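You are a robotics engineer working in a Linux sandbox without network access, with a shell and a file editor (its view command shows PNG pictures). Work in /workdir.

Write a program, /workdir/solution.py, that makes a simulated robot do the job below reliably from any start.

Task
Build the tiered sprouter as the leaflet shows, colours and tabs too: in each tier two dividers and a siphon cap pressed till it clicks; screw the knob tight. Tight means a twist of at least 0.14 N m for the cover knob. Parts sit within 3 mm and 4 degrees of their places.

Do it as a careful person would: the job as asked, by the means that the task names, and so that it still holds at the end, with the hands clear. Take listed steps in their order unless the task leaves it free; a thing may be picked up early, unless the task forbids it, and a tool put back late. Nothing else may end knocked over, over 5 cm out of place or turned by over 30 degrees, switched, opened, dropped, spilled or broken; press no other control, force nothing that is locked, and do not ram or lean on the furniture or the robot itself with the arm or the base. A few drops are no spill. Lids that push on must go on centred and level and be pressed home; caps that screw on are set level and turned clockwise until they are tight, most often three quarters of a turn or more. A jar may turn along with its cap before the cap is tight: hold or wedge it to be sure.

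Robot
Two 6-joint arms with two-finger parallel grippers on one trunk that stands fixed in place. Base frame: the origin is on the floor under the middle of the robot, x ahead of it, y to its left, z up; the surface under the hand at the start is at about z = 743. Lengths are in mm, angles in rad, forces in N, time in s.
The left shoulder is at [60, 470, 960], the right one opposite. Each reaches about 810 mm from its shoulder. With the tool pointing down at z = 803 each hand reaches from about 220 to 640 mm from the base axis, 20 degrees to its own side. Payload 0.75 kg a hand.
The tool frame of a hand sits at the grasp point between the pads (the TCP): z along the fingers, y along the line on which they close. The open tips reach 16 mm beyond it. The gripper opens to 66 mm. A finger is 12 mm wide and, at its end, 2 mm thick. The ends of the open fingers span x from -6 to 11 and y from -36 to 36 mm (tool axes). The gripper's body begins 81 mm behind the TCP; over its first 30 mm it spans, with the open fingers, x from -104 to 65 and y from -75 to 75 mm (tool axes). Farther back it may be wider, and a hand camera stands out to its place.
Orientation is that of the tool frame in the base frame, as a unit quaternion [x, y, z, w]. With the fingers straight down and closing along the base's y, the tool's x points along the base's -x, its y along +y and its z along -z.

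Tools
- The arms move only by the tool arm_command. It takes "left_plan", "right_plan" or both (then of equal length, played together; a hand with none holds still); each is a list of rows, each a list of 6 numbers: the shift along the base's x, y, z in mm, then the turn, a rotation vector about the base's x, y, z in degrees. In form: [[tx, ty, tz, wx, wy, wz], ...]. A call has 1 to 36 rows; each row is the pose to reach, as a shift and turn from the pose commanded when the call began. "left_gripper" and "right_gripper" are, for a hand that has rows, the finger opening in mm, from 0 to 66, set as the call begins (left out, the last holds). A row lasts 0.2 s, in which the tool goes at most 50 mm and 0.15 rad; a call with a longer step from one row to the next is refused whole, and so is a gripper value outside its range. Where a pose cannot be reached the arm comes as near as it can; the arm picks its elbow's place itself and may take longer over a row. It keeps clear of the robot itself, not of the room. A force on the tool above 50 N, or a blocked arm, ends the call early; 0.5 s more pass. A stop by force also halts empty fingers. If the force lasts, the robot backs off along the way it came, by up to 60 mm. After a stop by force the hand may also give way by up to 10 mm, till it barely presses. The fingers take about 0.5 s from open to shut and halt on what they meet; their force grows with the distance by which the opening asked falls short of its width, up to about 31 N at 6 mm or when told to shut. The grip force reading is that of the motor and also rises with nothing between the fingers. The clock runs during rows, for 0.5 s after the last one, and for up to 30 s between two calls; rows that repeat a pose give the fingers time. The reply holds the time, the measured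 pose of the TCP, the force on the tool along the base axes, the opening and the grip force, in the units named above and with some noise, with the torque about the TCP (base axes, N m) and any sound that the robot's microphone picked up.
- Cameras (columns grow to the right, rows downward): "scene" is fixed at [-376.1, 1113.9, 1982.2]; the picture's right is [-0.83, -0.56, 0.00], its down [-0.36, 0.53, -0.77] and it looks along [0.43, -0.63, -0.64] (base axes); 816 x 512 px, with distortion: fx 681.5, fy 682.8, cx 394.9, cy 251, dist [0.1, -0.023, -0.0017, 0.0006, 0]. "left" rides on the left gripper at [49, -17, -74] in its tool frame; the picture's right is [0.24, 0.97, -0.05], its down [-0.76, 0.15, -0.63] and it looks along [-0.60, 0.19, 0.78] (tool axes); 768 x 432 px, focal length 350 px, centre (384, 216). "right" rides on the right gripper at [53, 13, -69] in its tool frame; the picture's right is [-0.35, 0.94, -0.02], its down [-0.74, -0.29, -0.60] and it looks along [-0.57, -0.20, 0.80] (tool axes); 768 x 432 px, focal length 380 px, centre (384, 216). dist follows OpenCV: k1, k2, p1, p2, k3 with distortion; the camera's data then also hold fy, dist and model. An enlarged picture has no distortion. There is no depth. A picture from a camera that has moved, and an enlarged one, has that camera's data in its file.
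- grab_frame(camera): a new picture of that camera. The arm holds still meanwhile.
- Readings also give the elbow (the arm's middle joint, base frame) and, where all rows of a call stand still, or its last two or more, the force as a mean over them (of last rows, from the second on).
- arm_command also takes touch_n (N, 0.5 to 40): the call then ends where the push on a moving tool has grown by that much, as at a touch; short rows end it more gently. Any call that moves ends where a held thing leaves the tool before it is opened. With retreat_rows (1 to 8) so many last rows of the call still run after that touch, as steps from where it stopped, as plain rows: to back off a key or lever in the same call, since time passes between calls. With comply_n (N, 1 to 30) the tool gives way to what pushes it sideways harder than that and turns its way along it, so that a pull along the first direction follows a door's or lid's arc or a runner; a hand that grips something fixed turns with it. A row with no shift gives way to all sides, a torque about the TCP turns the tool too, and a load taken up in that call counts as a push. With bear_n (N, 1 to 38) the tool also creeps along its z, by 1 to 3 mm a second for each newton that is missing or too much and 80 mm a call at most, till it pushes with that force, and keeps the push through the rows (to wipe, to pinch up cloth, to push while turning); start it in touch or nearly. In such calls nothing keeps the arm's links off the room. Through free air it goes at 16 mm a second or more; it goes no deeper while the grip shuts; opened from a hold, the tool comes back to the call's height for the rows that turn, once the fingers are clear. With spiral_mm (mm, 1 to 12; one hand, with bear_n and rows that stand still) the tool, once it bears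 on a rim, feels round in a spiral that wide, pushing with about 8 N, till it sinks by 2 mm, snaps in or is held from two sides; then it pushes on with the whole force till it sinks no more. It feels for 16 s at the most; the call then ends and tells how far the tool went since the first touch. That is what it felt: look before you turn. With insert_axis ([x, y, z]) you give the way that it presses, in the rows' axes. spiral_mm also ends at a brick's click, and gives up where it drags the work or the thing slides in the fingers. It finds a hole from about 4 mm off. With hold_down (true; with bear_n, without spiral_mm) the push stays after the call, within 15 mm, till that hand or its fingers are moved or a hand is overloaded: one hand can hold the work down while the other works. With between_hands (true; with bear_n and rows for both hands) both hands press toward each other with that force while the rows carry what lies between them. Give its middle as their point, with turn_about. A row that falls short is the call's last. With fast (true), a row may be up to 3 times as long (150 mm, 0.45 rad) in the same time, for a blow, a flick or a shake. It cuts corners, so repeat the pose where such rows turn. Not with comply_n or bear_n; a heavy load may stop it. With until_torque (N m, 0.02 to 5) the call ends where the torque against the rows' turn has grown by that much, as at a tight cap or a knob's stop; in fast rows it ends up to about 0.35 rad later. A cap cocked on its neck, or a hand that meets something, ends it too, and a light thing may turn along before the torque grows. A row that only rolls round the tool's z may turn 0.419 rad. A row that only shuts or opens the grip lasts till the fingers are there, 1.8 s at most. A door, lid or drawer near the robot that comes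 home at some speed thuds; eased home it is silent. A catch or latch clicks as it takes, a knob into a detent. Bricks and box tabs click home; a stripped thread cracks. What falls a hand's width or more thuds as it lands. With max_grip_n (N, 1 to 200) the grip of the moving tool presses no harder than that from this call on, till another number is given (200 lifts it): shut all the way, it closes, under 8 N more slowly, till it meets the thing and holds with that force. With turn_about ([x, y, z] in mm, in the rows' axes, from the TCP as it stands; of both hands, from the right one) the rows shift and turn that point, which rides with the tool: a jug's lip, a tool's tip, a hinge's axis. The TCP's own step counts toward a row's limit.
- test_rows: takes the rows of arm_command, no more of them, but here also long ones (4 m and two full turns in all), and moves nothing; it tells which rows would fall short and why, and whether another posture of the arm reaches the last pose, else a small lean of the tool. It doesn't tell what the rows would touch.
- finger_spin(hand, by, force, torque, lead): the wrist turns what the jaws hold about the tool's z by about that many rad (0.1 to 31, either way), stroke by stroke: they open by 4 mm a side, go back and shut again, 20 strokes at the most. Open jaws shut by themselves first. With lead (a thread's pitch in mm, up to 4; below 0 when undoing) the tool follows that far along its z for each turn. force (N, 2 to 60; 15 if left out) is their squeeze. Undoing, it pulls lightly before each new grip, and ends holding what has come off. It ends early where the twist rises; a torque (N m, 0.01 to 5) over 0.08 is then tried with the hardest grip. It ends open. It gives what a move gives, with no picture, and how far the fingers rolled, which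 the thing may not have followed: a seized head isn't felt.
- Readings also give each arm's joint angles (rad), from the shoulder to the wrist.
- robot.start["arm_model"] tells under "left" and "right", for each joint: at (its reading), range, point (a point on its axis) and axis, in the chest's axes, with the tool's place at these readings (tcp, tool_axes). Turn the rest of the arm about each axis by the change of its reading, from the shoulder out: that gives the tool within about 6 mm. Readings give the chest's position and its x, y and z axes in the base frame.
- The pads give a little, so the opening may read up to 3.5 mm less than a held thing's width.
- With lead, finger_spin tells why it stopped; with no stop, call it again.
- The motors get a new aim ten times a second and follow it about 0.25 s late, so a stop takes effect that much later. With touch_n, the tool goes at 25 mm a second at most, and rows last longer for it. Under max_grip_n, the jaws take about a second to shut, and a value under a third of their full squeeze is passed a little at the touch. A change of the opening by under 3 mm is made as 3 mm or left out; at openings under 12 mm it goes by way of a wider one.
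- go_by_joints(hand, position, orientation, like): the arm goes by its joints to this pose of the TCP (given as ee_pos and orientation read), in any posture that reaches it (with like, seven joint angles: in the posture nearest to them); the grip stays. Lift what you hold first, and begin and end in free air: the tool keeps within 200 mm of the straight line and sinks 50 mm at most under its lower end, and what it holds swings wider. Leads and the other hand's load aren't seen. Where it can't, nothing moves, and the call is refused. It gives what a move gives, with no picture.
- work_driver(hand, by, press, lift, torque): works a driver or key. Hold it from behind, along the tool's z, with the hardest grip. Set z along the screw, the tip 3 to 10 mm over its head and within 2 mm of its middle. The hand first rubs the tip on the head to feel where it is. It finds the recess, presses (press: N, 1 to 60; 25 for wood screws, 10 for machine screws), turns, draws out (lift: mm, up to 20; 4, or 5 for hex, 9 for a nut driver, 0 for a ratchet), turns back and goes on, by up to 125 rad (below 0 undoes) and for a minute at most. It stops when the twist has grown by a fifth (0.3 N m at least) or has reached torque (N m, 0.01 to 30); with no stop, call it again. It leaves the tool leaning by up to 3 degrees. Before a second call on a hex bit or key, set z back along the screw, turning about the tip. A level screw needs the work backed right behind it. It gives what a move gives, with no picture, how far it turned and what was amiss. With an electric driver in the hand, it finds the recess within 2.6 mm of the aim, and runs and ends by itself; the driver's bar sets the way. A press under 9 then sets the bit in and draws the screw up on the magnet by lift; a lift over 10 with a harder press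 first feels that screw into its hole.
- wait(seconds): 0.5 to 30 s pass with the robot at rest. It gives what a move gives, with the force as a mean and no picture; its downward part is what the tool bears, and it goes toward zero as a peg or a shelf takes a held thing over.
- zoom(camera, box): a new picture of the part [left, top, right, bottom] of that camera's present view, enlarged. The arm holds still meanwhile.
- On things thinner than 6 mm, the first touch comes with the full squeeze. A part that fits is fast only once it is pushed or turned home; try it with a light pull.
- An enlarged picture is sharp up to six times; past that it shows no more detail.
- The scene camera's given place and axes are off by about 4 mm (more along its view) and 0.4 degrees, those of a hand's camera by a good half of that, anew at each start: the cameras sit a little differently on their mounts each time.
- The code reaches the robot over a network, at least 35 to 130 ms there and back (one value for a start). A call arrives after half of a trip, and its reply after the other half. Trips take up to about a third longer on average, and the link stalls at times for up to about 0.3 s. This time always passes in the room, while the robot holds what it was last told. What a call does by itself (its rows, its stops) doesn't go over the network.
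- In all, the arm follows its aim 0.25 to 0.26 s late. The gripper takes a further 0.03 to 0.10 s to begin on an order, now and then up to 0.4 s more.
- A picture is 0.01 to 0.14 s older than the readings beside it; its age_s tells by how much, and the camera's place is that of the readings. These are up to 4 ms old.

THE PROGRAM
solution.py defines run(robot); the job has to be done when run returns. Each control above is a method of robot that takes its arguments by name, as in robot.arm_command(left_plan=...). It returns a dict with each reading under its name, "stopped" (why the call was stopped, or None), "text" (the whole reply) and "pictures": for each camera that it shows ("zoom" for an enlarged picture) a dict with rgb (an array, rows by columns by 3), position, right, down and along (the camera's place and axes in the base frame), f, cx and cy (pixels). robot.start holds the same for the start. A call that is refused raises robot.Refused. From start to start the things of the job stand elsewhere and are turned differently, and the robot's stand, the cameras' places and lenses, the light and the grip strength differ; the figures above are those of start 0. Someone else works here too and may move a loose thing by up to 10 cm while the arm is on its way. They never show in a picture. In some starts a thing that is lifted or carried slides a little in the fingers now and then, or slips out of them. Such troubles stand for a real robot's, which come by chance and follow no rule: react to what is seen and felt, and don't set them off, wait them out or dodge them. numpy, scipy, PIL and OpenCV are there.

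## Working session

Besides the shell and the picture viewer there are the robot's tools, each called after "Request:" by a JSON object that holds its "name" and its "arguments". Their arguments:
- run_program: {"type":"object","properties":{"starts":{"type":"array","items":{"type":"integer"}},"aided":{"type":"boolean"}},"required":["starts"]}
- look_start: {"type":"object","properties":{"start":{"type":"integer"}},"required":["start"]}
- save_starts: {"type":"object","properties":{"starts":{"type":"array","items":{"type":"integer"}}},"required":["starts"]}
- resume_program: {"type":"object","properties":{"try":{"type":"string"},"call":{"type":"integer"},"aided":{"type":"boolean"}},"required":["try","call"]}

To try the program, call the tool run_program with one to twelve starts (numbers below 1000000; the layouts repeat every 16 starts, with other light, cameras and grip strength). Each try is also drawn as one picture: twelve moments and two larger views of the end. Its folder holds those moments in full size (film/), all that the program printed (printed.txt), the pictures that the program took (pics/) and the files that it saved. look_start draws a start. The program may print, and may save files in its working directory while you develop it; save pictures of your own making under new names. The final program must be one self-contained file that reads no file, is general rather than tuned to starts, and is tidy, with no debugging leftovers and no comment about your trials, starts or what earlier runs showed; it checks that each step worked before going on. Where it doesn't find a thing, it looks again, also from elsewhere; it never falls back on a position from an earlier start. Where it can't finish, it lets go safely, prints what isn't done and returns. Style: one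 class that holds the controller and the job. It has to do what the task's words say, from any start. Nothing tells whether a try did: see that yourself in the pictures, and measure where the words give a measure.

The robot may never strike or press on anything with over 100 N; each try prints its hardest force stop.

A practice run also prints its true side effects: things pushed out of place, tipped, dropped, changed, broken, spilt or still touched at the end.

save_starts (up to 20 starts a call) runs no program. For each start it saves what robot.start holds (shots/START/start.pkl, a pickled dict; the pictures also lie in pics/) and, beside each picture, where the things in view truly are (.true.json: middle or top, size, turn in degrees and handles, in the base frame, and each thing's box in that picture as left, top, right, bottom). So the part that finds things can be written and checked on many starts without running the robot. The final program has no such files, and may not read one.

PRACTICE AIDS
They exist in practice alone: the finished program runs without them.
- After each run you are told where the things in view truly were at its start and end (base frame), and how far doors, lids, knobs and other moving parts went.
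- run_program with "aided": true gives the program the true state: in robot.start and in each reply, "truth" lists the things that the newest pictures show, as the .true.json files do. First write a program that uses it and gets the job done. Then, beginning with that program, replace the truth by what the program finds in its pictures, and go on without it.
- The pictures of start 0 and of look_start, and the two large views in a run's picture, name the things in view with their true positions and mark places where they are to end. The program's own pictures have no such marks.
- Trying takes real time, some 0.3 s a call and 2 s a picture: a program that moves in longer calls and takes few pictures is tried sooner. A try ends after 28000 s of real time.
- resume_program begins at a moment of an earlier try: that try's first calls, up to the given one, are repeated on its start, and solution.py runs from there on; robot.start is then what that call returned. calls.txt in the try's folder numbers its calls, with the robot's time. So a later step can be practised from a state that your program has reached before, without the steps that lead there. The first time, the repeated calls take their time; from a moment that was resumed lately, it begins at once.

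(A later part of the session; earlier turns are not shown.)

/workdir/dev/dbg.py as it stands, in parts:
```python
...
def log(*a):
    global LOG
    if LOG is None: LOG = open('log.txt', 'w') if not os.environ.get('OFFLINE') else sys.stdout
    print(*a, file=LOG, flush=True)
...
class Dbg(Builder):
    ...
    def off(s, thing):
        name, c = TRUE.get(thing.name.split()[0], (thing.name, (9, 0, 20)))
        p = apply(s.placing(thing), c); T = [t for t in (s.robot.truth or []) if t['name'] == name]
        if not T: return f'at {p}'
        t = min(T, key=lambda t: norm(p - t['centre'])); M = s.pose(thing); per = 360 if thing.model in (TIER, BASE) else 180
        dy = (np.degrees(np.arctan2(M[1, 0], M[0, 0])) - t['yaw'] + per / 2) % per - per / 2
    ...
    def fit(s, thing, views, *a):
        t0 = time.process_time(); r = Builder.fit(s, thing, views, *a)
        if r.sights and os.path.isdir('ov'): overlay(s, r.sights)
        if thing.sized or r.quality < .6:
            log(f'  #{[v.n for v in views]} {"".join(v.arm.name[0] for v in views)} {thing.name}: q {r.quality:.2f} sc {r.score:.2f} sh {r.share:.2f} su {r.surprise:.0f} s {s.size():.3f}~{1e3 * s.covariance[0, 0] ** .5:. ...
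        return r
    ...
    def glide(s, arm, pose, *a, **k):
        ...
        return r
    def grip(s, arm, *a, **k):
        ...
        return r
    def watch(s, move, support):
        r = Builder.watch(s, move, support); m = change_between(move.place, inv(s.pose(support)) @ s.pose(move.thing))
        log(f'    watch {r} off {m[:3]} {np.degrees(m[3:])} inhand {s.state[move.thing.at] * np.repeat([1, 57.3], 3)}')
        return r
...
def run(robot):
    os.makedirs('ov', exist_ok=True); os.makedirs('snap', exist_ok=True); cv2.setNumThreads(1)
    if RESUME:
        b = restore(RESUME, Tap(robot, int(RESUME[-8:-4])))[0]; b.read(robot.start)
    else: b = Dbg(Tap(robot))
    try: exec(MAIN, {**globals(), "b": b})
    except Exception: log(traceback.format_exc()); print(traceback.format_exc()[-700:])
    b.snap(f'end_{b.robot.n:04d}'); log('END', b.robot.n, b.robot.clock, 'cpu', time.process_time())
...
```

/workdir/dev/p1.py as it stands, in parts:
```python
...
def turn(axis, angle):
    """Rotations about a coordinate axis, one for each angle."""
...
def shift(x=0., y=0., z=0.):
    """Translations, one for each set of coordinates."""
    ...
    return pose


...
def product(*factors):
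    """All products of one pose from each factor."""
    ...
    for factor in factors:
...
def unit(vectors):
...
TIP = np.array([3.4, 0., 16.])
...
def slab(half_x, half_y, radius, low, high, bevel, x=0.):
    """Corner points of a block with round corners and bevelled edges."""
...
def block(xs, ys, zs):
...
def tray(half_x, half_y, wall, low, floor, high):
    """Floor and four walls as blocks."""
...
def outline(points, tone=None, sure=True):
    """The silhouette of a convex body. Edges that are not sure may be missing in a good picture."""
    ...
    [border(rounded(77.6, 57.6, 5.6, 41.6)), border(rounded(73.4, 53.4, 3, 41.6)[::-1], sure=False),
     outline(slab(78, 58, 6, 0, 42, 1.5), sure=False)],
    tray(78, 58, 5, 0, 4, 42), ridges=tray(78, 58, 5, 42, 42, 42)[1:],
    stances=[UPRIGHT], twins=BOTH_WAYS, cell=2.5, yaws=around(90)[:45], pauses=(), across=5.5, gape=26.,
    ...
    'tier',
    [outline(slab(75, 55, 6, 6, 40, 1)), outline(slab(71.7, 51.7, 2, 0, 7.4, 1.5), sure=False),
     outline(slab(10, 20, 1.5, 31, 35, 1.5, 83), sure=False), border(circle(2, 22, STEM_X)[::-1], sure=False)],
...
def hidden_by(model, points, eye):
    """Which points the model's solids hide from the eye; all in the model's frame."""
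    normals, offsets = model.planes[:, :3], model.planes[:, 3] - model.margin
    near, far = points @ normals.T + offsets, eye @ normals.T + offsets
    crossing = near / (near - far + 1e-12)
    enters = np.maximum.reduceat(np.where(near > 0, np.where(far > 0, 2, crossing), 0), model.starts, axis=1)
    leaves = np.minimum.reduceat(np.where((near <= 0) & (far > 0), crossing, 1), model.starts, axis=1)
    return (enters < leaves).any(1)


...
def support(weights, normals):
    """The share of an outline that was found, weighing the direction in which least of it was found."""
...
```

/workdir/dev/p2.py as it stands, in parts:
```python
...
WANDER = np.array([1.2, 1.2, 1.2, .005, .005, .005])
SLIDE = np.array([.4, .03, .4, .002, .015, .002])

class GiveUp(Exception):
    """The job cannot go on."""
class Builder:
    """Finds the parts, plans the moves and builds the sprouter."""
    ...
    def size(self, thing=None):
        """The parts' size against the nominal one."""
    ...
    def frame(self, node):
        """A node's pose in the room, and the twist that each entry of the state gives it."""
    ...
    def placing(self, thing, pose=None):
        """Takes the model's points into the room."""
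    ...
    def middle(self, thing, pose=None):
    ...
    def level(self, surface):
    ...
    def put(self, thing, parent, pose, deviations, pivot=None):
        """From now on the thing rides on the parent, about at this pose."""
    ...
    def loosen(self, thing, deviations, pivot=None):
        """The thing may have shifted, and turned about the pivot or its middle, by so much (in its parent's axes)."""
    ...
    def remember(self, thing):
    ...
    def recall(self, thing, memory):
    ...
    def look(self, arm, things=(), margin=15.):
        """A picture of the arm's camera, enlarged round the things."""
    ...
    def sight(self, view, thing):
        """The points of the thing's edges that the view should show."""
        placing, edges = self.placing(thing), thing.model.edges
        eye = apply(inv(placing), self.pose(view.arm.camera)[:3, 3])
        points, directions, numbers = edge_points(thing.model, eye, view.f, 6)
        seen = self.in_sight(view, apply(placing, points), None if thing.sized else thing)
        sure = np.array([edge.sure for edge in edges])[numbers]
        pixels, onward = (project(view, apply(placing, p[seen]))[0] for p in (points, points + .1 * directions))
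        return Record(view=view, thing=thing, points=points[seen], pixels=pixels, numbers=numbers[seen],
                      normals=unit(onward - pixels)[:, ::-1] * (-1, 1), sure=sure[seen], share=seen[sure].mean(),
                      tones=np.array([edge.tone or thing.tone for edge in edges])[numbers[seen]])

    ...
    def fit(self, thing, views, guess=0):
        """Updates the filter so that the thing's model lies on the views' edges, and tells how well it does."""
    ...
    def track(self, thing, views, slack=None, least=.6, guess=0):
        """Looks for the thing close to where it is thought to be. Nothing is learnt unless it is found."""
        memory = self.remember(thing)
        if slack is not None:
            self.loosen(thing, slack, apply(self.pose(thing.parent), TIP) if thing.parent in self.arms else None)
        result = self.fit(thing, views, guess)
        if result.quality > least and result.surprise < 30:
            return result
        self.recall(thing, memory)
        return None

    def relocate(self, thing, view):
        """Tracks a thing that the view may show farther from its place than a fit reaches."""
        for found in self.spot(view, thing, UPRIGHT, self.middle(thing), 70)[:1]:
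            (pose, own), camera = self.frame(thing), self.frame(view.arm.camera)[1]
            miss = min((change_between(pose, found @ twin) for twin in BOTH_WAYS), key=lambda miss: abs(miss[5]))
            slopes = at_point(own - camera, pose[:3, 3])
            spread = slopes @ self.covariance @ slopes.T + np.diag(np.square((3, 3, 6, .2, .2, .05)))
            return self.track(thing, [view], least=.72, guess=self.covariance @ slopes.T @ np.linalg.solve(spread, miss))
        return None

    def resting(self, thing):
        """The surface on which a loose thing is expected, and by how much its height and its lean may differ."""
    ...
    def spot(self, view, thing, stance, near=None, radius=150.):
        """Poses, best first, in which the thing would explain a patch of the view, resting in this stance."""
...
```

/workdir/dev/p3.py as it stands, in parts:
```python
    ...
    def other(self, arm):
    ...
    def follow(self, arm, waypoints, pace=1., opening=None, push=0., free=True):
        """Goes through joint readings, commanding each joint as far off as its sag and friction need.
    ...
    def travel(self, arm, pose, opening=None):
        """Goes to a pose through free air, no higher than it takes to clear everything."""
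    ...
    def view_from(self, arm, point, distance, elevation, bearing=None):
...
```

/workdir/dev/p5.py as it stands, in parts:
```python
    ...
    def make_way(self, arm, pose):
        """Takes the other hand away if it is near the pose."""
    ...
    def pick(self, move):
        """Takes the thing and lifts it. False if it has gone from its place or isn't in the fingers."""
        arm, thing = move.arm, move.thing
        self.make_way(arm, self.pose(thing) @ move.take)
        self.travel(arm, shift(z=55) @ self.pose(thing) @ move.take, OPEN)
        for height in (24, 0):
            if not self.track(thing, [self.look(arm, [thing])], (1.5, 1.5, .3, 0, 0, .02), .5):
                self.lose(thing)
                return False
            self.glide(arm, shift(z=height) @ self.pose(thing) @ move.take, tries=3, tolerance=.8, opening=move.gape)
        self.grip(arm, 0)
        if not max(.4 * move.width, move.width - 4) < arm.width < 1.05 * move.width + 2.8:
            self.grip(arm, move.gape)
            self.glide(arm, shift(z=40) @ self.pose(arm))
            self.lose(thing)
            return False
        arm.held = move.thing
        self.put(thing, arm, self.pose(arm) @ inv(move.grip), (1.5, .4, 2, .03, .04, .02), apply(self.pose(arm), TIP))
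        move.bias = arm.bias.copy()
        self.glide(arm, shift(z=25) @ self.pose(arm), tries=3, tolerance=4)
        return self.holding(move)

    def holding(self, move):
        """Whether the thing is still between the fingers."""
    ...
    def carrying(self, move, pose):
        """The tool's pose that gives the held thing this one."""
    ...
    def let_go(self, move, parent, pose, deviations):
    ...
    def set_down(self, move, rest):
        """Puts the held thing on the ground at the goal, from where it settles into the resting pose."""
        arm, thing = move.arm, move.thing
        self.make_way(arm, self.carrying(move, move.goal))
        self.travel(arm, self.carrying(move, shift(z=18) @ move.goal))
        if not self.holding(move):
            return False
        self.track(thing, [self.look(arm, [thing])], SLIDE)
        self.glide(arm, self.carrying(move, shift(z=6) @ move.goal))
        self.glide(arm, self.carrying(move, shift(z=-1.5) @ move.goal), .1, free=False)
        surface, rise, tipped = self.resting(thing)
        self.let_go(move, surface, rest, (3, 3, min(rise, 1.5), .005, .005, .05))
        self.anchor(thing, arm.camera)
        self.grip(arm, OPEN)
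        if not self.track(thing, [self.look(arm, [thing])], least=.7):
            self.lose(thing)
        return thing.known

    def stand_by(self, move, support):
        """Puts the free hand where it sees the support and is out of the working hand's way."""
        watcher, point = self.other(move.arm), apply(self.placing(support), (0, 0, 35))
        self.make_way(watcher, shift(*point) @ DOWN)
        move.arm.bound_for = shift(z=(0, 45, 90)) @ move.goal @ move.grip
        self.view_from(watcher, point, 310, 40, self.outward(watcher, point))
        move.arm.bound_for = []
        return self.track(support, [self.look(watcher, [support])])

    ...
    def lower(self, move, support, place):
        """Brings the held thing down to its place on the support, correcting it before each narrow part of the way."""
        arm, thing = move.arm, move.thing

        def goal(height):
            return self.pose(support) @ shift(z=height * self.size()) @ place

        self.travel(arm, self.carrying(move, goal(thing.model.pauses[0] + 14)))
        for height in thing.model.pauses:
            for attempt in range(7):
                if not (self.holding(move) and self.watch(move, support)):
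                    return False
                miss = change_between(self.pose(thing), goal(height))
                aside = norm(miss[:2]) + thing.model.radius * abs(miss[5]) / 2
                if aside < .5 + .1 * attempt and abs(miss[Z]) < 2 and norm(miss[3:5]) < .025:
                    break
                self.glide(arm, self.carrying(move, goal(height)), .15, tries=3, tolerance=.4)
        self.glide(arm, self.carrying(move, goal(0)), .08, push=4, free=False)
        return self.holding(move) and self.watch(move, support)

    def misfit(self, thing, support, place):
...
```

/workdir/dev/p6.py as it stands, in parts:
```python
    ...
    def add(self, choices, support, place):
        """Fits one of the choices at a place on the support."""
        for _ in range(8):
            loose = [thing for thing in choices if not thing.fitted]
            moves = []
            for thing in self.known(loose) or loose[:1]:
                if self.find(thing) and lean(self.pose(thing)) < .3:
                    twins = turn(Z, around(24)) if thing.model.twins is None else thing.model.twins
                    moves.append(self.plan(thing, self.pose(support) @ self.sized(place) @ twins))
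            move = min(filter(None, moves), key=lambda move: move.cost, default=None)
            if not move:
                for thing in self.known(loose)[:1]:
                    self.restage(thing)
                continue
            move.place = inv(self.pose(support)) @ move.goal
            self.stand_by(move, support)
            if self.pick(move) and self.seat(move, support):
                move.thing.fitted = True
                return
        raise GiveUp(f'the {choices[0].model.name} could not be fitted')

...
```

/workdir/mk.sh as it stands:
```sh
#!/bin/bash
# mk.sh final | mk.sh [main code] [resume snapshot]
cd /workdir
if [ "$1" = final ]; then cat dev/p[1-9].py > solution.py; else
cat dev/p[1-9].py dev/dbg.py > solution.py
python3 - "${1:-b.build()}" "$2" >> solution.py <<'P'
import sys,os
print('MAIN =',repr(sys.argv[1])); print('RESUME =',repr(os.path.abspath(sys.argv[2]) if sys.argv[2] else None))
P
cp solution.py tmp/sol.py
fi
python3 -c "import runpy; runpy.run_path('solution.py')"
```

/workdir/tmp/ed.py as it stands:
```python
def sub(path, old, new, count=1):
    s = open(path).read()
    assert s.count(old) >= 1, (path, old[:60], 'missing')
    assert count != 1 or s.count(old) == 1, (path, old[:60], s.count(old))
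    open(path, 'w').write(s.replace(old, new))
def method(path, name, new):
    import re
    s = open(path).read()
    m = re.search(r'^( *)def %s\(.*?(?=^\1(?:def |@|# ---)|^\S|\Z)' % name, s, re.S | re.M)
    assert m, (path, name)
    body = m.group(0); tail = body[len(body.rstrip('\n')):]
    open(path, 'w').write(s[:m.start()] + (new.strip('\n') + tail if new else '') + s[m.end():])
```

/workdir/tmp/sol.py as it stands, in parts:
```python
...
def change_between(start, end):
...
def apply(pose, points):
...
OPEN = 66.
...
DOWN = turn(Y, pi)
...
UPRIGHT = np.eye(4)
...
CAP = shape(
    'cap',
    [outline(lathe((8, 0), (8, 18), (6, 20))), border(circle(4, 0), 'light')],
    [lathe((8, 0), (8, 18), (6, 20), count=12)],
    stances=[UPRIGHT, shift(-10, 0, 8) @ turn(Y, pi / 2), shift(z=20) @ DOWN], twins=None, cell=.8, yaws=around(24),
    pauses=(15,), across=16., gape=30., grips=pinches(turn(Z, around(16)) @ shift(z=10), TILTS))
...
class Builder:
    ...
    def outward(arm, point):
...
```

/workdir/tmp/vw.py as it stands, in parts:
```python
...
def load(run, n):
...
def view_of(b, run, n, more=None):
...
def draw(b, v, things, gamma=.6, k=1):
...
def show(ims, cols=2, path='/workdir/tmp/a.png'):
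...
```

View /workdir/tmp/a.png

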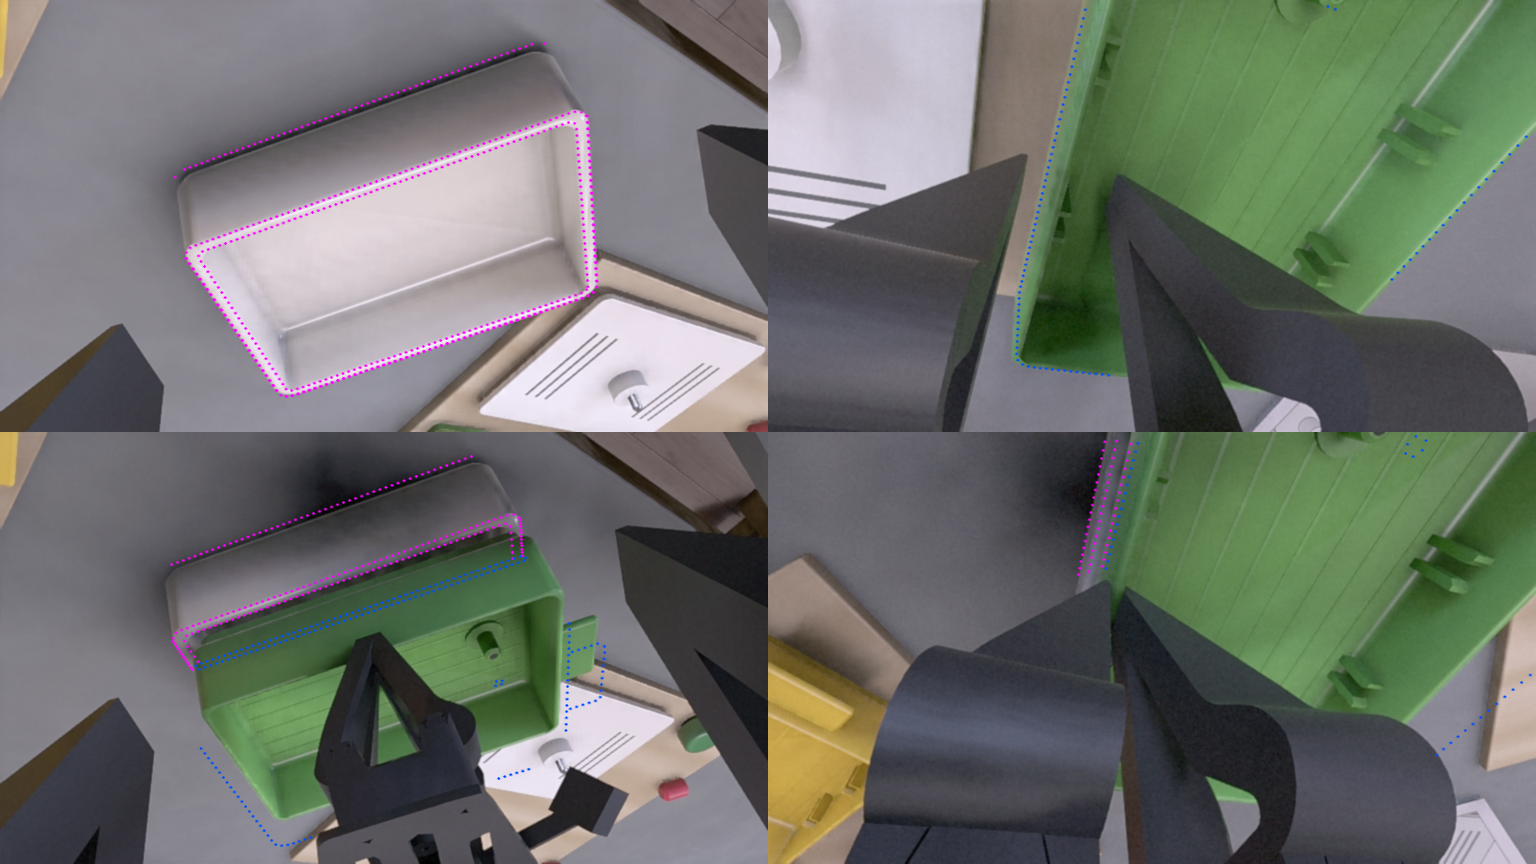

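```bash
cd /workdir && python3 - <<'E'
import sys; sys.path.insert(0,'tmp')
from ed import *
sub('dev/p1.py', "outline(slab(78, 58, 6, 0, 42, 1.5), sure=False)],", "outline(np.vstack([slab(78, 58, 6, 0, 20, 6), slab(78, 58, 6, 20, 42, 1.5)]), sure=False)],")
sub('dev/p2.py', "    def relocate(self, thing, view):", '''    def track_held(self, thing, views):
        """Tracks a thing in the fingers, also if it has slid down or swung between them."""
        result = self.track(thing, views, SLIDE, .68)
        if result:
            return result
        arm, memory, results = thing.parent, self.remember(thing), []
        tips = self.pose(arm) @ shift(*TIP)
        down = unit(-tips[Z, :3] * (1, 0, 1))
        slides = product(shift(*np.outer(down, (0, 6, 12, 18))), turn(Y, (0, -.2, .2)))
        for pose in tips @ slides @ inv(tips) @ self.pose(thing):
            self.put(thing, arm, pose, GRASP * 1.5, tips[:3, 3])
            result = self.fit(thing, views)
            results.append((result.quality - result.surprise / 200, self.remember(thing)))
            self.recall(thing, memory)
        quality, memory = max(results, key=lambda result: result[0])
        if quality > .5:
            self.recall(thing, memory)
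        return quality > .5

    def relocate(self, thing, view):''')
sub('dev/p2.py', "SLIDE = np", "GRASP = np.array([1.5, .3, 2, .025, .04, .01])\nSLIDE = np")
sub('dev/p5.py', "(1.5, .4, 2, .03, .04, .02)", "GRASP")
sub('dev/p5.py', "self.track(thing, [self.look(arm, [thing])], SLIDE)", "self.track_held(thing, [self.look(arm, [thing])])")
method('dev/p5.py', 'watch', '''
    def watch(self, move, support, touched=False):
        """Measures with both cameras how the thing stands to its support."""
        thing = move.thing
        views = [self.look(arm, [support, thing], 10) for arm in (self.other(move.arm), move.arm)]
        self.loosen(self.base, np.array([1, 1, 0, 0, 0, .01]) * (1 if touched else .1))
        found = self.track_held(thing, views) if move.arm.held else self.track(thing, views)
        return bool(found and self.track(support, views, least=.25 if support is self.base else .45))
''')
sub('dev/p5.py', "return self.holding(move) and self.watch(move, support)\n", "return self.holding(move) and self.watch(move, support, True)\n")
sub('dev/p5.py', "        self.watch(move, support)\n        distance", "        self.watch(move, support, True)\n        distance")
sub('dev/p5.py', "thing.model.pauses[0] + 14", "thing.model.pauses[0] + 20")
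sub('dev/dbg.py', """    def watch(s, move, support):
        r = Builder.watch(s, move, support)""", """    def watch(s, move, support, *a):
        r = Builder.watch(s, move, support, *a)""")
E
./mk.sh "for a in b.arms: a.bound_for=[]
for st in list(b.steps())[:4]: b.add(*st)" runs/017_start0/snap/add_0076.pkl
cat > tmp/t1.py <<'E'
from vw import *
ims=[]
b, v = load('018_start0', 93); u = view_of(b, '018_start0', 92)
t0=time.time(); print(b.track_held(b.tiers[0], [u,v]), time.time()-t0); b.track(b.base,[u,v],least=.2)
ims += [draw(b, w, [b.base, b.tiers[0]]) for w in (u, v)]
print(b.off(b.base), b.off(b.tiers[0]))
show(ims)
E
cd tmp && python3 t1.py | cut -c1-140
```

```text
  #[92, 93] rl green tier: q 0.53 sc 0.67 sh 0.66 su 43 s 0.994~2 at [341.  44. 808.] err [2.2 0.1 1.2] yaw -0.1 tilt 1.7/1
  #[92, 93] rl green tier: q 0.53 sc 0.65 sh 0.69 su 24 s 0.995~2 at [342.  44. 808.] err [ 2.6 -0.   0.8] yaw -0.1 tilt 1.5/1
  #[92, 93] rl green tier: q 0.54 sc 0.66 sh 0.69 su 33 s 0.995~2 at [341.  44. 808.] err [2.3 0.  1. ] yaw -0.1 tilt 1.5/1
  #[92, 93] rl green tier: q 0.55 sc 0.65 sh 0.69 su 35 s 0.995~2 at [342.  44. 808.] err [2.5 0.1 0.8] yaw -0.2 tilt 1.4/1
  #[92, 93] rl green tier: q 0.56 sc 0.64 sh 0.69 su 12 s 0.995~2 at [342.  44. 808.] err [2.6 0.  0.7] yaw -0.1 tilt 1.2/1
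  #[92, 93] rl green tier: q 0.56 sc 0.65 sh 0.69 su 21 s 0.995~2 at [341.  44. 808.] err [2.5 0.1 0.8] yaw -0.1 tilt 1.2/1
  #[92, 93] rl green tier: q 0.56 sc 0.63 sh 0.69 su 25 s 0.995~2 at [341.  44. 808.] err [2.4 0.1 0.7] yaw -0.1 tilt 1.1/1
  #[92, 93] rl green tier: q 0.60 sc 0.63 sh 0.69 su 7 s 0.995~2 at [342.  44. 808.] err [ 2.6 -0.1  0.5] yaw -0.2 tilt 0.9/1
  #[92, 93] rl green tier: q 0.58 sc 0.62 sh 0.69 su 16 s 0.995~2 at [341.  44. 808.] err [2.4 0.1 0.5] yaw -0.2 tilt 0.8/1
  #[92, 93] rl green tier: q 0.59 sc 0.63 sh 0.69 su 22 s 0.995~2 at [341.  44. 808.] err [2.5 0.  0.5] yaw -0.1 tilt 0.8/1
  #[92, 93] rl green tier: q 0.63 sc 0.62 sh 0.69 su 7 s 0.995~2 at [342.  44. 807.] err [ 2.5 -0.   0.3] yaw -0.2 tilt 0.4/1
  #[92, 93] rl green tier: q 0.65 sc 0.61 sh 0.69 su 16 s 0.995~2 at [341.  44. 807.] err [2.4 0.1 0.4] yaw -0.2 tilt 0.1/1
  #[92, 93] rl green tier: q 0.65 sc 0.61 sh 0.69 su 22 s 0.995~2 at [342.  44. 807.] err [ 2.6 -0.2  0.2] yaw -0.1 tilt 0.4/1
True 1.1140673160552979
  #[92, 93] rl base: q 0.24 sc 0.56 sh 0.45 su 18 s 0.996~2 at [352.  38. 766.] err [ 2.2 -1.1  0.9] yaw 0.5 tilt 0.1/0
at [352.  38. 766.] err [ 2.2 -1.1  0.9] yaw 0.5 tilt 0.1/0 at [342.  45. 806.] err [ 2.9  0.9 -0.8] yaw -0.2 tilt 0.3/1
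```

View /workdir/tmp/a.png

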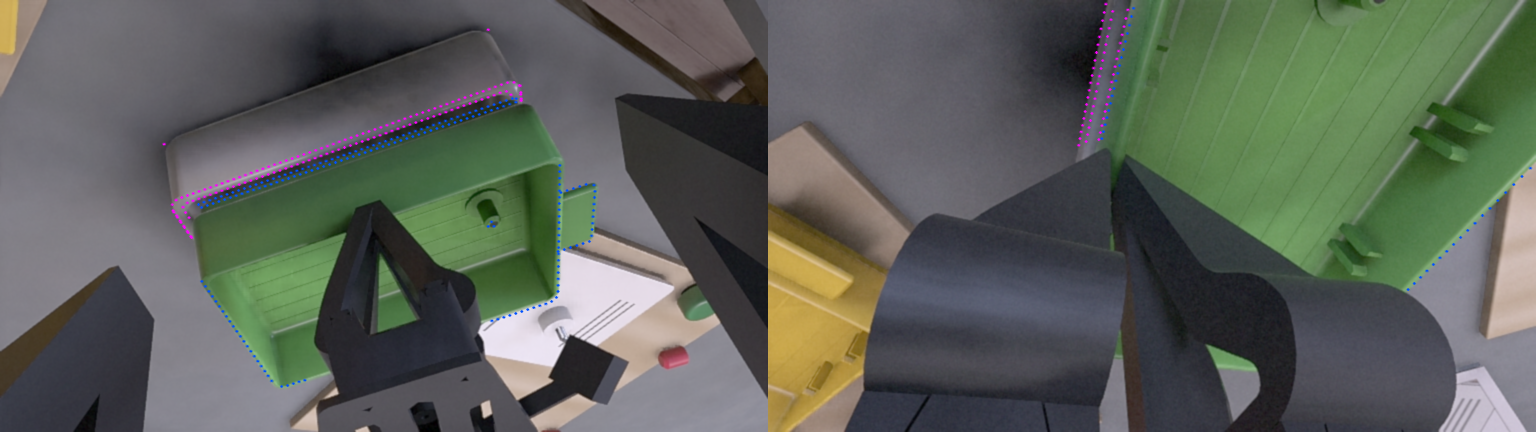

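```bash
cd /workdir && python3 - <<'E'
import sys; sys.path.insert(0,'tmp')
from ed import *
sub('dev/p1.py', "    tray(78, 58, 5, 0, 4, 42), ridges", "    tray(78, 58, 5, 4, 5, 42) + [block((-72, 72), (-52, 52), (0, 4))], ridges")
sub('dev/p1.py', '"""Which points the model\'s solids hide from the eye; all in the model\'s frame."""', '"""Which points the model\'s solids hide from the eye (or from an eye each); all in the model\'s frame."""')
sub('dev/p2.py', """        sure = np.array([edge.sure for edge in edges])[numbers]
""", """        sure, convex = np.array([(edge.sure, edge.convex) for edge in edges])[numbers].T
        inner = convex & hidden_by(thing.model, points, 2 * points - eye)
        sure, seen = sure & ~inner, seen & ~inner
""")
sub('dev/p1.py', "outline(slab(71.7, 51.7, 2, 0, 7.4, 1.5), sure=False),", "outline(slab(71.7, 51.7, 2, 0, 7.4, 1.5)),")
sub('dev/p2.py', """        if result.quality > least and result.surprise < 30:
            return result
        self.recall(thing, memory)
        return None
""", """        found = result.quality > least and result.surprise < 30
        if not found or result.quality < .55:
            self.recall(thing, memory)
        return found
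""")
sub('dev/p2.py', "Nothing is learnt unless it is found.", "Nothing is learnt unless it is seen well.")
sub('dev/p2.py', """        result = self.track(thing, views, SLIDE, .68)
        if result:
            return result
""", """        if self.track(thing, views, SLIDE, .68):
            return True
""")
sub('dev/p5.py', "least=.25 if support is self.base else .45", "least=.15 if support is self.base else .4")
E
./mk.sh "for a in b.arms: a.bound_for=[]
for st in list(b.steps())[:4]: b.add(*st)" runs/017_start0/snap/add_0076.pkl; cd tmp && python3 t1.py | cut -c1-140 | tail -7
```

```text
  #[92, 93] rl green tier: q 0.87 sc 0.90 sh 0.65 su 22 s 0.995~2 at [341.  43. 808.] err [ 2.4 -0.5  1.2] yaw -0.4 tilt 1.4/1
  #[92, 93] rl green tier: q 0.88 sc 0.91 sh 0.66 su 9 s 0.995~2 at [341.  44. 808.] err [ 2.2 -0.3  1.1] yaw -0.4 tilt 1.3/1
  #[92, 93] rl green tier: q 0.86 sc 0.90 sh 0.66 su 18 s 0.995~2 at [341.  44. 808.] err [ 1.9 -0.   1.3] yaw -0.5 tilt 1.3/1
  #[92, 93] rl green tier: q 0.87 sc 0.90 sh 0.65 su 27 s 0.995~2 at [341.  44. 808.] err [ 2.3 -0.3  1.1] yaw -0.4 tilt 1.2/1
True 1.1030364036560059
  #[92, 93] rl base: q 0.18 sc 0.47 sh 0.44 su 2 s 0.995~2 at [353.  39. 766.] err [3.  0.  0.7] yaw 0.5 tilt 0.1/0
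at [353.  39. 766.] err [ 2.7 -0.2  0.8] yaw 0.4 tilt 0.2/0 at [341.  44. 808.] err [ 2.1 -0.2  1.3] yaw -0.5 tilt 1.4/1
```

Request:
{"name": "resume_program", "arguments": {"try": "017_start0", "call": 76, "aided": true}}

```text
start 0: the program ran to its end; ended at 221 s after 42 calls; force stops 0; side effects: st green is still touched; picture: runs/019_start0/film.png
truly, at the start (base frame, mm): sprouter base middle [462.0, 69.0, 765.0], turned 125.0 degrees; green tier middle [489.0, 279.0, 772.0], turned 101.0 degrees; bed divider middle [414.0, -337.0, 764.0], turned 106.0 degrees; bed divider middle [419.0, -367.0, 764.0], turned 97.0 degrees; yellow tier middle [376.0, -219.0, 772.0], turned 115.0 degrees; bed divider middle [417.0, -414.0, 764.0], turned 99.0 degrees; bed divider middle [555.0, -330.0, 764.0], turned 99.0 degrees; orange tier middle [534.0, -190.0, 772.0], turned -73.0 degrees; bed divider middle [554.0, -377.0, 764.0], turned 105.0 degrees; bed divider middle [570.0, -402.0, 764.0], turned 101.0 degrees; sprouter cover middle [358.0, 253.0, 767.0], turned -78.0 degrees; siphon cap middle [483.0, 399.0, 760.0], turned -14.0 degrees; siphon cap middle [481.0, 463.0, 760.0], turned 129.0 degrees; siphon cap middle [340.0, 431.0, 760.0], turned -74.0 degrees; cover knob middle [285.0, 352.0, 761.0], turned -162.0 degrees; divider board middle [467.0, -269.0, 753.0], turned -81.0 degrees
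truly, at the end (base frame, mm): sprouter base middle [350.0, 39.0, 765.0], turned 150.0 degrees; green tier middle [341.0, 43.0, 844.0], turned 150.0 degrees; bed divider middle [414.0, -337.0, 764.0], turned 106.0 degrees; bed divider middle [419.0, -367.0, 764.0], turned 97.0 degrees; yellow tier middle [376.0, -219.0, 772.0], turned 115.0 degrees; bed divider middle [417.0, -414.0, 764.0], turned 99.0 degrees; bed divider middle [555.0, -330.0, 764.0], turned 99.0 degrees; orange tier middle [534.0, -190.0, 772.0], turned -73.0 degrees; bed divider middle [554.0, -377.0, 764.0], turned 105.0 degrees; bed divider middle [570.0, -402.0, 764.0], turned 101.0 degrees; sprouter cover middle [358.0, 253.0, 767.0], turned -78.0 degrees; siphon cap middle [481.0, 401.0, 759.0], turned 127.0 degrees; siphon cap middle [477.0, 461.0, 759.0], turned -152.0 degrees; siphon cap middle [338.0, 428.0, 759.0], turned -132.0 degrees; cover knob middle [285.0, 352.0, 761.0], turned -162.0 degrees; divider board middle [467.0, -269.0, 753.0], turned -81.0 degrees
Traceback (most recent call last):
  File "solution.py", line 1632, in run
    try: exec(MAIN, {**globals(), "b": b})
         ~~~~^^^^^^^^^^^^^^^^^^^^^^^^^^^^^
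  File "<string>", line 2, in <module>
  File "solution.py", line 1617, in g
    r = f(s, *a, **k)
  File "solution.py", line 1510, in add
    if self.pick(move) and self.seat(move, support):
                           ~~~~~~~~~^^^^^^^^^^^^^^^
  File "solution.py", line 1617, in g
    r = f(s, *a, **k)
  File "solution.py", line 1448, in seat
    raise GiveUp(f'the {thing.name} does not go in')
<run_path>.GiveUp: the green tier does not go in
```

```bash
cd /workdir && cut -c1-140 runs/019_start0/log.txt | sed 's/ s [01]\.[0-9]*~[0-9]*//' | head -120
```

```text
#76 t=0 cpu=0 add ['green tier'] base [0.0, 0.0, 36.0]
    plan green tier: left cost 2.0 tilts 0 0 w 2.4 goal [352.  38. 780.] lean 0 yaw 150 cpu 0.0
#76 t=0 cpu=0 park left
#77 t=174 cpu=0 view_from right [351.79, 37.9, 779.35] 310 40 1.05
  #[79] r base: q 0.91 sc 0.81 sh 1.00 su 2 at [353.  39. 766.] err [ 2.5 -0.1  0.5] yaw 0.3 tilt 0.3/0
#79 t=177 cpu=1 pick .
  #[81] l green tier: q 0.94 sc 0.95 sh 0.36 su 1 at [492. 277. 773.] err [ 2.9 -1.9  0.7] yaw 0.3 tilt 0.1/0
    glide x1 off [-0.2 -0.3 -0.1] [-0.2 -0.2  0. ] F [ 1.3 -0.4  2.2] w 21.8
  #[83] l green tier: q 0.80 sc 0.81 sh 0.29 su 0 at [492. 277. 773.] err [ 3.1 -2.1  0.7] yaw 0.4 tilt 0.1/0
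    glide x3 off [ 0.9 -0.5 -0.3] [-0.3 -0.2 -0.1] F [ 2.1 -0.5  2. ] w 21.8
    #87 grip (0,) w 2.3 N 31.3 F [ 1.9 -0.7  2.6]
    glide x1 off [-2.7  0.6 -3.3] [-0.   0.3  0.1] F [ 1.6 -1.2 -4.9] w 2.3
#88 t=190 cpu=1 seat . base
#88 t=190 cpu=1 lower . base [0.0, 0.0, 36.0]
  #[90, 91] rl green tier: q 0.82 sc 0.90 sh 0.61 su 5 at [341.  43. 832.] err [ 2.5 -0.8  1.2] yaw 0.2 tilt 1.5/1
  #[90, 91] rl base: q 0.44 sc 0.58 sh 0.51 su 13 at [352.  38. 765.] err [ 2.5 -1.   0.3] yaw 0.4 tilt 0.1/0
    watch True off [ 3.1  1.6 32.2] [ 1.2 -0.3 -0.1] inhand [ 2.8 -0.2 -1.4  0.7  0.3  0.1]
    glide x3 off [-1.1  1.4 -1.7] [ 0.3  0.9 -0.1] F [-5.1  8.3 -1. ] w 2.3
  #[95, 96] rl green tier: q 0.65 sc 0.78 sh 0.57 su 0 at [343.  44. 807.] err [ 2.5 -1.1  1.3] yaw 0.2 tilt 1.0/1
  #[95, 96] rl green tier: q 0.75 sc 0.84 sh 0.57 su 4 at [344.  44. 807.] err [ 2.5 -0.8  1.3] yaw 0.1 tilt 0.9/1
  #[95, 96] rl green tier: q 0.74 sc 0.83 sh 0.57 su 15 at [344.  44. 807.] err [ 2.6 -0.7  1.2] yaw 0.1 tilt 0.8/1
  #[95, 96] rl green tier: q 0.73 sc 0.83 sh 0.57 su 15 at [344.  44. 807.] err [ 2.6 -0.8  1.1] yaw 0.2 tilt 1.0/1
  #[95, 96] rl green tier: q 0.75 sc 0.84 sh 0.57 su 7 at [344.  44. 807.] err [ 2.9 -0.5  0.9] yaw 0.4 tilt 1.1/1
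  #[95, 96] rl green tier: q 0.75 sc 0.84 sh 0.57 su 19 at [344.  45. 807.] err [ 2.8 -0.5  0.9] yaw 0.3 tilt 0.9/1
  #[95, 96] rl green tier: q 0.74 sc 0.83 sh 0.57 su 19 at [344.  44. 807.] err [ 2.8 -0.5  0.9] yaw 0.4 tilt 1.1/1
  #[95, 96] rl green tier: q 0.76 sc 0.84 sh 0.57 su 17 at [344.  45. 807.] err [ 3.  -0.3  0.7] yaw 0.4 tilt 1.1/1
  #[95, 96] rl green tier: q 0.75 sc 0.83 sh 0.57 su 30 at [344.  44. 807.] err [ 2.8 -0.5  0.9] yaw 0.1 tilt 0.9/1
  #[95, 96] rl green tier: q 0.76 sc 0.84 sh 0.57 su 29 at [344.  45. 807.] err [ 3.  -0.4  0.7] yaw 0.4 tilt 1.2/1
  #[95, 96] rl green tier: q 0.76 sc 0.84 sh 0.57 su 32 at [344.  45. 807.] err [ 3.1 -0.3  0.6] yaw 0.4 tilt 1.2/1
  #[95, 96] rl green tier: q 0.47 sc 0.44 sh 0.31 su 58 at [352.  38. 779.] err [ 10.8  -7.5 -27. ] yaw -2.3 tilt 7.7/1
  #[95, 96] rl green tier: q 0.72 sc 0.80 sh 0.57 su 48 at [344.  45. 806.] err [ 3.2 -0.3  0.3] yaw 0.4 tilt 1.3/1
  #[95, 96] rl base: q 0.27 sc 0.48 sh 0.43 su 43 at [353.  40. 765.] err [3.4 1.3 0.2] yaw 0.3 tilt 0.2/0
    watch False off [ 2.  -0.7  6.8] [ 0.3 -0.9 -0.2] inhand [-0.   0.7  0.5 -0.  -0.1  0.1]
  #96 lower FAILED
    glide x1 off [-0.2  0.6 -2.4] [ 0.2 -0.1 -0.1] F [ 1.2 -2.6 -4. ] w 2.3
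#97 t=202 cpu=2 lower . base [0.0, 0.0, 36.0]
  #[99, 100] rl green tier: q 0.79 sc 0.89 sh 0.58 su 1 at [344.  43. 828.] err [ 2.6 -0.9  1.2] yaw -0.3 tilt 0.1/0
  #[99, 100] rl base: q 0.41 sc 0.51 sh 0.49 su 19 at [352.  38. 766.] err [ 2.4 -1.2  0.8] yaw 0.5 tilt 0.3/0
    watch True off [ 1.1  0.  27.7] [-0.3 -0.3  0.3] inhand [-0.   0.8  0.6 -0.  -0.3 -0. ]
    glide x2 off [-0.  -0.   0.4] [-0.1 -0.3 -0. ] F [ 0.9 -1.8  0.9] w 2.3
  #[103, 104] rl green tier: q 0.81 sc 0.88 sh 0.56 su 1 at [344.  42. 810.] err [ 2.4 -0.5  1.8] yaw 0.4 tilt 0.3/0
  #[103, 104] rl base: q 0.12 sc 0.48 sh 0.42 su 5 at [353.  39. 765.] err [3.1 0.2 0.5] yaw 0.4 tilt 0.2/0
    watch False off [0.  0.3 9.3] [-0.1  0.1 -0. ] inhand [ 0.   0.9  0.6 -0.1 -0.1 -0.1]
  #104 lower FAILED
    glide x1 off [ 0.1 -0.1 -0.4] [ 0.3  0.1 -0.2] F [-1.3  2.2 -4.7] w 2.3
#105 t=209 cpu=3 lower . base [0.0, 0.0, 36.0]
  #[107, 108] rl green tier: q 0.84 sc 0.91 sh 0.58 su 1 at [345.  44. 826.] err [ 1.8 -0.7  1.3] yaw 0.4 tilt 0.2/0
  #[107, 108] rl base: q 0.37 sc 0.49 sh 0.49 su 20 at [352.  38. 766.] err [ 2.3 -1.3  1. ] yaw 0.5 tilt 0.3/0
    watch True off [ 0.5 -1.5 25.8] [-0.1 -0.  -0. ] inhand [-0.1  1.   0.7 -0.1 -0.3 -0.1]
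    glide x3 off [ 0.4 -0.1  0.2] [-0.1  0.2  0.2] F [-0.8  1.6  0.5] w 2.3
  #[112, 113] rl green tier: q 0.80 sc 0.87 sh 0.56 su 1 at [345.  43. 809.] err [ 2.6 -0.5  1.3] yaw -0.4 tilt 0.4/0
  #[112, 113] rl base: q 0.12 sc 0.48 sh 0.43 su 4 at [353.  39. 766.] err [2.9 0.2 0.6] yaw 0.4 tilt 0.2/0
    watch False off [0.  0.2 8.6] [ 0.2 -0.4  0.2] inhand [ 0.1  1.1  0.7 -0.1 -0.1 -0.1]
  #113 lower FAILED
    glide x1 off [-1.3  1.1 -2.4] [ 0.2  0.4 -0.3] F [ 0.3  0.5 -5. ] w 2.3
#114 t=217 cpu=3 lower . base [0.0, 0.0, 36.0]
  #[116, 117] rl green tier: q 0.83 sc 0.90 sh 0.59 su 1 at [343.  43. 828.] err [ 2.3 -0.2  1.2] yaw 0.4 tilt 0.3/0
  #[116, 117] rl base: q 0.40 sc 0.42 sh 0.49 su 43 at [352.  37. 766.] err [ 2.  -1.9  1.3] yaw 0.6 tilt 0.4/0
    watch False off [ 1.   0.6 27.6] [-0.1  0.1 -0. ] inhand [ 0.1  1.1  0.7 -0.1 -0.2 -0.1]
  #117 lower FAILED
    glide x1 off [-0.6 -0.5  0.4] [0.2 0.2 0. ] F [-0.2  0.7 -5.4] w 2.3
Traceback (most recent call last):
  File "solution.py", line 1632, in run
    try: exec(MAIN, {**globals(), "b": b})
         ~~~~^^^^^^^^^^^^^^^^^^^^^^^^^^^^^
  File "<string>", line 2, in <module>
  File "solution.py", line 1617, in g
    r = f(s, *a, **k)
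  File "solution.py", line 1510, in add
    if self.pick(move) and self.seat(move, support):
                           ~~~~~~~~~^^^^^^^^^^^^^^^
  File "solution.py", line 1617, in g
    r = f(s, *a, **k)
  File "solution.py", line 1448, in seat
    raise GiveUp(f'the {thing.name} does not go in')
<run_path>.GiveUp: the green tier does not go in

END 118 220.7 cpu 3.626499978
```

```bash
cd /workdir && python3 - <<'E'
import sys; sys.path.insert(0,'tmp')
from ed import *
sub('dev/p2.py', """    def relocate(self, thing, view):
        \"\"\"Tracks a thing that the view may show farther from its place than a fit reaches.\"\"\"
        for found in self.spot(view, thing, UPRIGHT, self.middle(thing), 70)[:1]:""", """    def relocate(self, thing, view, radius=70.):
        \"\"\"Tracks a thing that the view may show farther from its place than a fit reaches.\"\"\"
        stance = shift(z=(self.level(thing) - self.level(self.resting(thing)[0])) / self.size())
        for found in self.spot(view, thing, stance, self.middle(thing), radius)[:1]:""")
sub('dev/p2.py', """        found = result.quality > least and result.surprise < 30
        if not found or result.quality < .55:
            self.recall(thing, memory)
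        return found
""", """        found = result.quality > least and result.surprise < 30
        if not found:
            self.recall(thing, memory)
        return found
""")
sub('dev/p2.py', "Nothing is learnt unless it is seen well.", "Nothing is learnt unless it is found.")
sub('dev/p2.py', "SLIDE, .68", "SLIDE, .6")
method('dev/p5.py', 'stand_by', '''
    def stand_by(self, move):
        """Puts the free hand where it sees the support and is out of the working hand's way."""
        watcher, point = self.other(move.arm), apply(self.placing(move.support), (0, 0, 30))
        self.make_way(watcher, shift(*point) @ DOWN)
        move.arm.bound_for = shift(z=(0, 45, 90)) @ self.over(move) @ move.grip
        self.view_from(watcher, point, 310, 40, self.outward(watcher, point))
        move.arm.bound_for = []

    def find_stack(self, move):
        """Makes sure, before the working hand shades it, of where the stack stands."""
        watcher = self.other(move.arm)
        for attempt in range(3):
            self.loosen(self.base, (1, 1, 0, 0, 0, .01))
            if self.track(move.support, [self.look(watcher, [move.support])], least=.55):
                return
            self.loosen(self.base, (40, 40, 0, 0, 0, .2))
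            self.view_from(watcher, self.middle(move.support), 380, 55 + 10 * attempt)
            self.relocate(move.support, self.look(watcher), 140)
            self.stand_by(move)
        raise GiveUp(f'the {move.support.name} was not found again')
''')
method('dev/p5.py', 'watch', '''
    def watch(self, move, touched=False):
        """Measures with both cameras how the thing stands to its support."""
        views = [self.look(arm, [move.support, move.thing], 10) for arm in (self.other(move.arm), move.arm)]
        self.loosen(self.base, np.array([1, 1, 0, 0, 0, .01]) * (1 if touched else .1))
        found = self.track_held(move.thing, views) if move.arm.held else self.track(move.thing, views)
        if found and move.support is not self.base:
            self.track(move.support, views, least=.5)
        return found

    def over(self, move, height=0.):
        """The thing's pose at some height over its place."""
        return self.pose(move.support) @ shift(z=height * self.size()) @ move.place
''')
method('dev/p5.py', 'lower', '''
    def lower(self, move):
        """Brings the held thing down to its place on the support, correcting it before each narrow part of the way."""
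        arm, thing = move.arm, move.thing
        self.travel(arm, self.carrying(move, self.over(move, thing.model.pauses[0] + 16)))
        for height in thing.model.pauses:
            for attempt in range(7):
                if not (self.holding(move) and self.watch(move)):
                    return False
                miss = change_between(self.pose(thing), self.over(move, height))
                aside = norm(miss[:2]) + thing.model.radius * abs(miss[5]) / 2
                if aside < .5 + .1 * attempt and abs(miss[Z]) < 2 and norm(miss[3:5]) < .025:
                    break
                self.glide(arm, self.carrying(move, self.over(move, height)), .15, tries=3, tolerance=.4)
        self.glide(arm, self.carrying(move, self.over(move)), .08, push=4, free=False)
        return self.holding(move) and self.watch(move, True)
''')
method('dev/p5.py', 'misfit', '''
    def misfit(self, move):
        """How far the thing is from its place, and by what angle."""
        miss = change_between(self.pose(move.thing), self.over(move))
        return norm(miss[:3]), norm(miss[3:5] if move.thing.model.twins is None else miss[3:])
''')
method('dev/p5.py', 'seat', '''
    def seat(self, move):
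        """Sets the held thing into its place and lets it go. Tells whether it then sits right."""
        arm, thing = move.arm, move.thing
        aside = shift(z=20) @ self.pose(arm)
        for _ in range(4):
            self.find_stack(move)
            lowered = self.lower(move)
            if not arm.held:
                return False
            if lowered and self.misfit(move)[0] < (7 if thing.model is CAP else 2.5):
                break
            self.glide(arm, shift(z=thing.model.pauses[0] + 8) @ self.pose(arm), .15)
            self.travel(arm, aside)
        else:
            raise GiveUp(f'the {thing.name} does not go in')
        if thing.model is CAP:
            for push in (12, 20, 28, 34):
                self.follow(arm, [arm.joints], push=push, free=False)
                if 'click' in self.reply['text']:
                    break
        self.let_go(move, move.support, self.over(move), (.7, .7, .7, .008, .008, .008))
        self.grip(arm, OPEN)
        distance, angle = self.misfit(move) if self.watch(move, True) else (np.inf, np.inf)
        return distance < 2 and angle < .05
''')
sub('dev/p6.py', """            move.place = inv(self.pose(support)) @ move.goal
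            self.stand_by(move, support)
            if self.pick(move) and self.seat(move, support):""", """            move.support, move.place = support, inv(self.pose(support)) @ move.goal
            self.stand_by(move)
            if self.pick(move) and self.seat(move):""")
sub('dev/dbg.py', """    def watch(s, move, support, *a):
        r = Builder.watch(s, move, support, *a); m = change_between(move.place, inv(s.pose(support)) @ s.pose(move.thing))""", """    def watch(s, move, *a):
        r = Builder.watch(s, move, *a); m = change_between(move.place, inv(s.pose(move.support)) @ s.pose(move.thing))""")
sub('dev/dbg.py', " s {s.size():.3f}~{1e3 * s.covariance[0, 0] ** .5:.0f}'", "'")
sub('dev/dbg.py', "print(traceback.format_exc()[-700:])", "print(traceback.format_exc()[-150:])")
sub('dev/dbg.py', "        T = {}\n", "        log('   size', s.size(), 'table', s.level(s.table), 'board', s.level(s.board))\n")
E
./mk.sh "for a in b.arms: a.bound_for=[]
for st in list(b.steps())[:4]: b.add(*st)" runs/017_start0/snap/add_0076.pkl
```

```text
(no output)
```

Request:
{"name": "resume_program", "arguments": {"try": "017_start0", "call": 76, "aided": true}}

```text
start 0: the program ran to its end; ended at 472 s after 199 calls; force stops 0; side effects: st fence1 is still touched; picture: runs/020_start0/film.png
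truly, at the start (base frame, mm): sprouter base middle [462.0, 69.0, 765.0], turned 125.0 degrees; green tier middle [489.0, 279.0, 772.0], turned 101.0 degrees; bed divider middle [414.0, -337.0, 764.0], turned 106.0 degrees; bed divider middle [419.0, -367.0, 764.0], turned 97.0 degrees; yellow tier middle [376.0, -219.0, 772.0], turned 115.0 degrees; bed divider middle [417.0, -414.0, 764.0], turned 99.0 degrees; bed divider middle [555.0, -330.0, 764.0], turned 99.0 degrees; orange tier middle [534.0, -190.0, 772.0], turned -73.0 degrees; bed divider middle [554.0, -377.0, 764.0], turned 105.0 degrees; bed divider middle [570.0, -402.0, 764.0], turned 101.0 degrees; sprouter cover middle [358.0, 253.0, 767.0], turned -78.0 degrees; siphon cap middle [483.0, 399.0, 760.0], turned -14.0 degrees; siphon cap middle [481.0, 463.0, 760.0], turned 129.0 degrees; siphon cap middle [340.0, 431.0, 760.0], turned -74.0 degrees; cover knob middle [285.0, 352.0, 761.0], turned -162.0 degrees; divider board middle [467.0, -269.0, 753.0], turned -81.0 degrees
truly, at the end (base frame, mm): sprouter base middle [357.0, 32.0, 765.0], turned 147.0 degrees; green tier middle [349.0, 35.0, 800.0], turned 147.0 degrees; bed divider middle [370.0, -397.0, 764.0], turned 105.0 degrees; bed divider middle [361.0, -401.0, 796.0], turned 98.0 degrees; yellow tier middle [330.0, -301.0, 772.0], turned 109.0 degrees; bed divider middle [376.0, 17.0, 800.0], turned 147.0 degrees; bed divider middle [511.0, -404.0, 756.0], turned 97.0 degrees; orange tier middle [513.0, -133.0, 770.0], turned -108.0 degrees; bed divider middle [507.0, -440.0, 756.0], turned 97.0 degrees; bed divider middle [537.0, -491.0, 745.0], turned 109.0 degrees; sprouter cover middle [358.0, 253.0, 767.0], turned -78.0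 degrees; siphon cap middle [484.0, 395.0, 759.0], turned -63.0 degrees; siphon cap middle [477.0, 461.0, 759.0], turned -152.0 degrees; siphon cap middle [338.0, 428.0, 759.0], turned -129.0 degrees; cover knob middle [285.0, 352.0, 761.0], turned -162.0 degrees; divider board middle [424.0, -332.0, 753.0], turned -83.0 degrees
a, **k)
  File "solution.py", line 1465, in seat
    raise GiveUp(f'the {thing.name} does not go in')
<run_path>.GiveUp: the divider 2 does not go in
```

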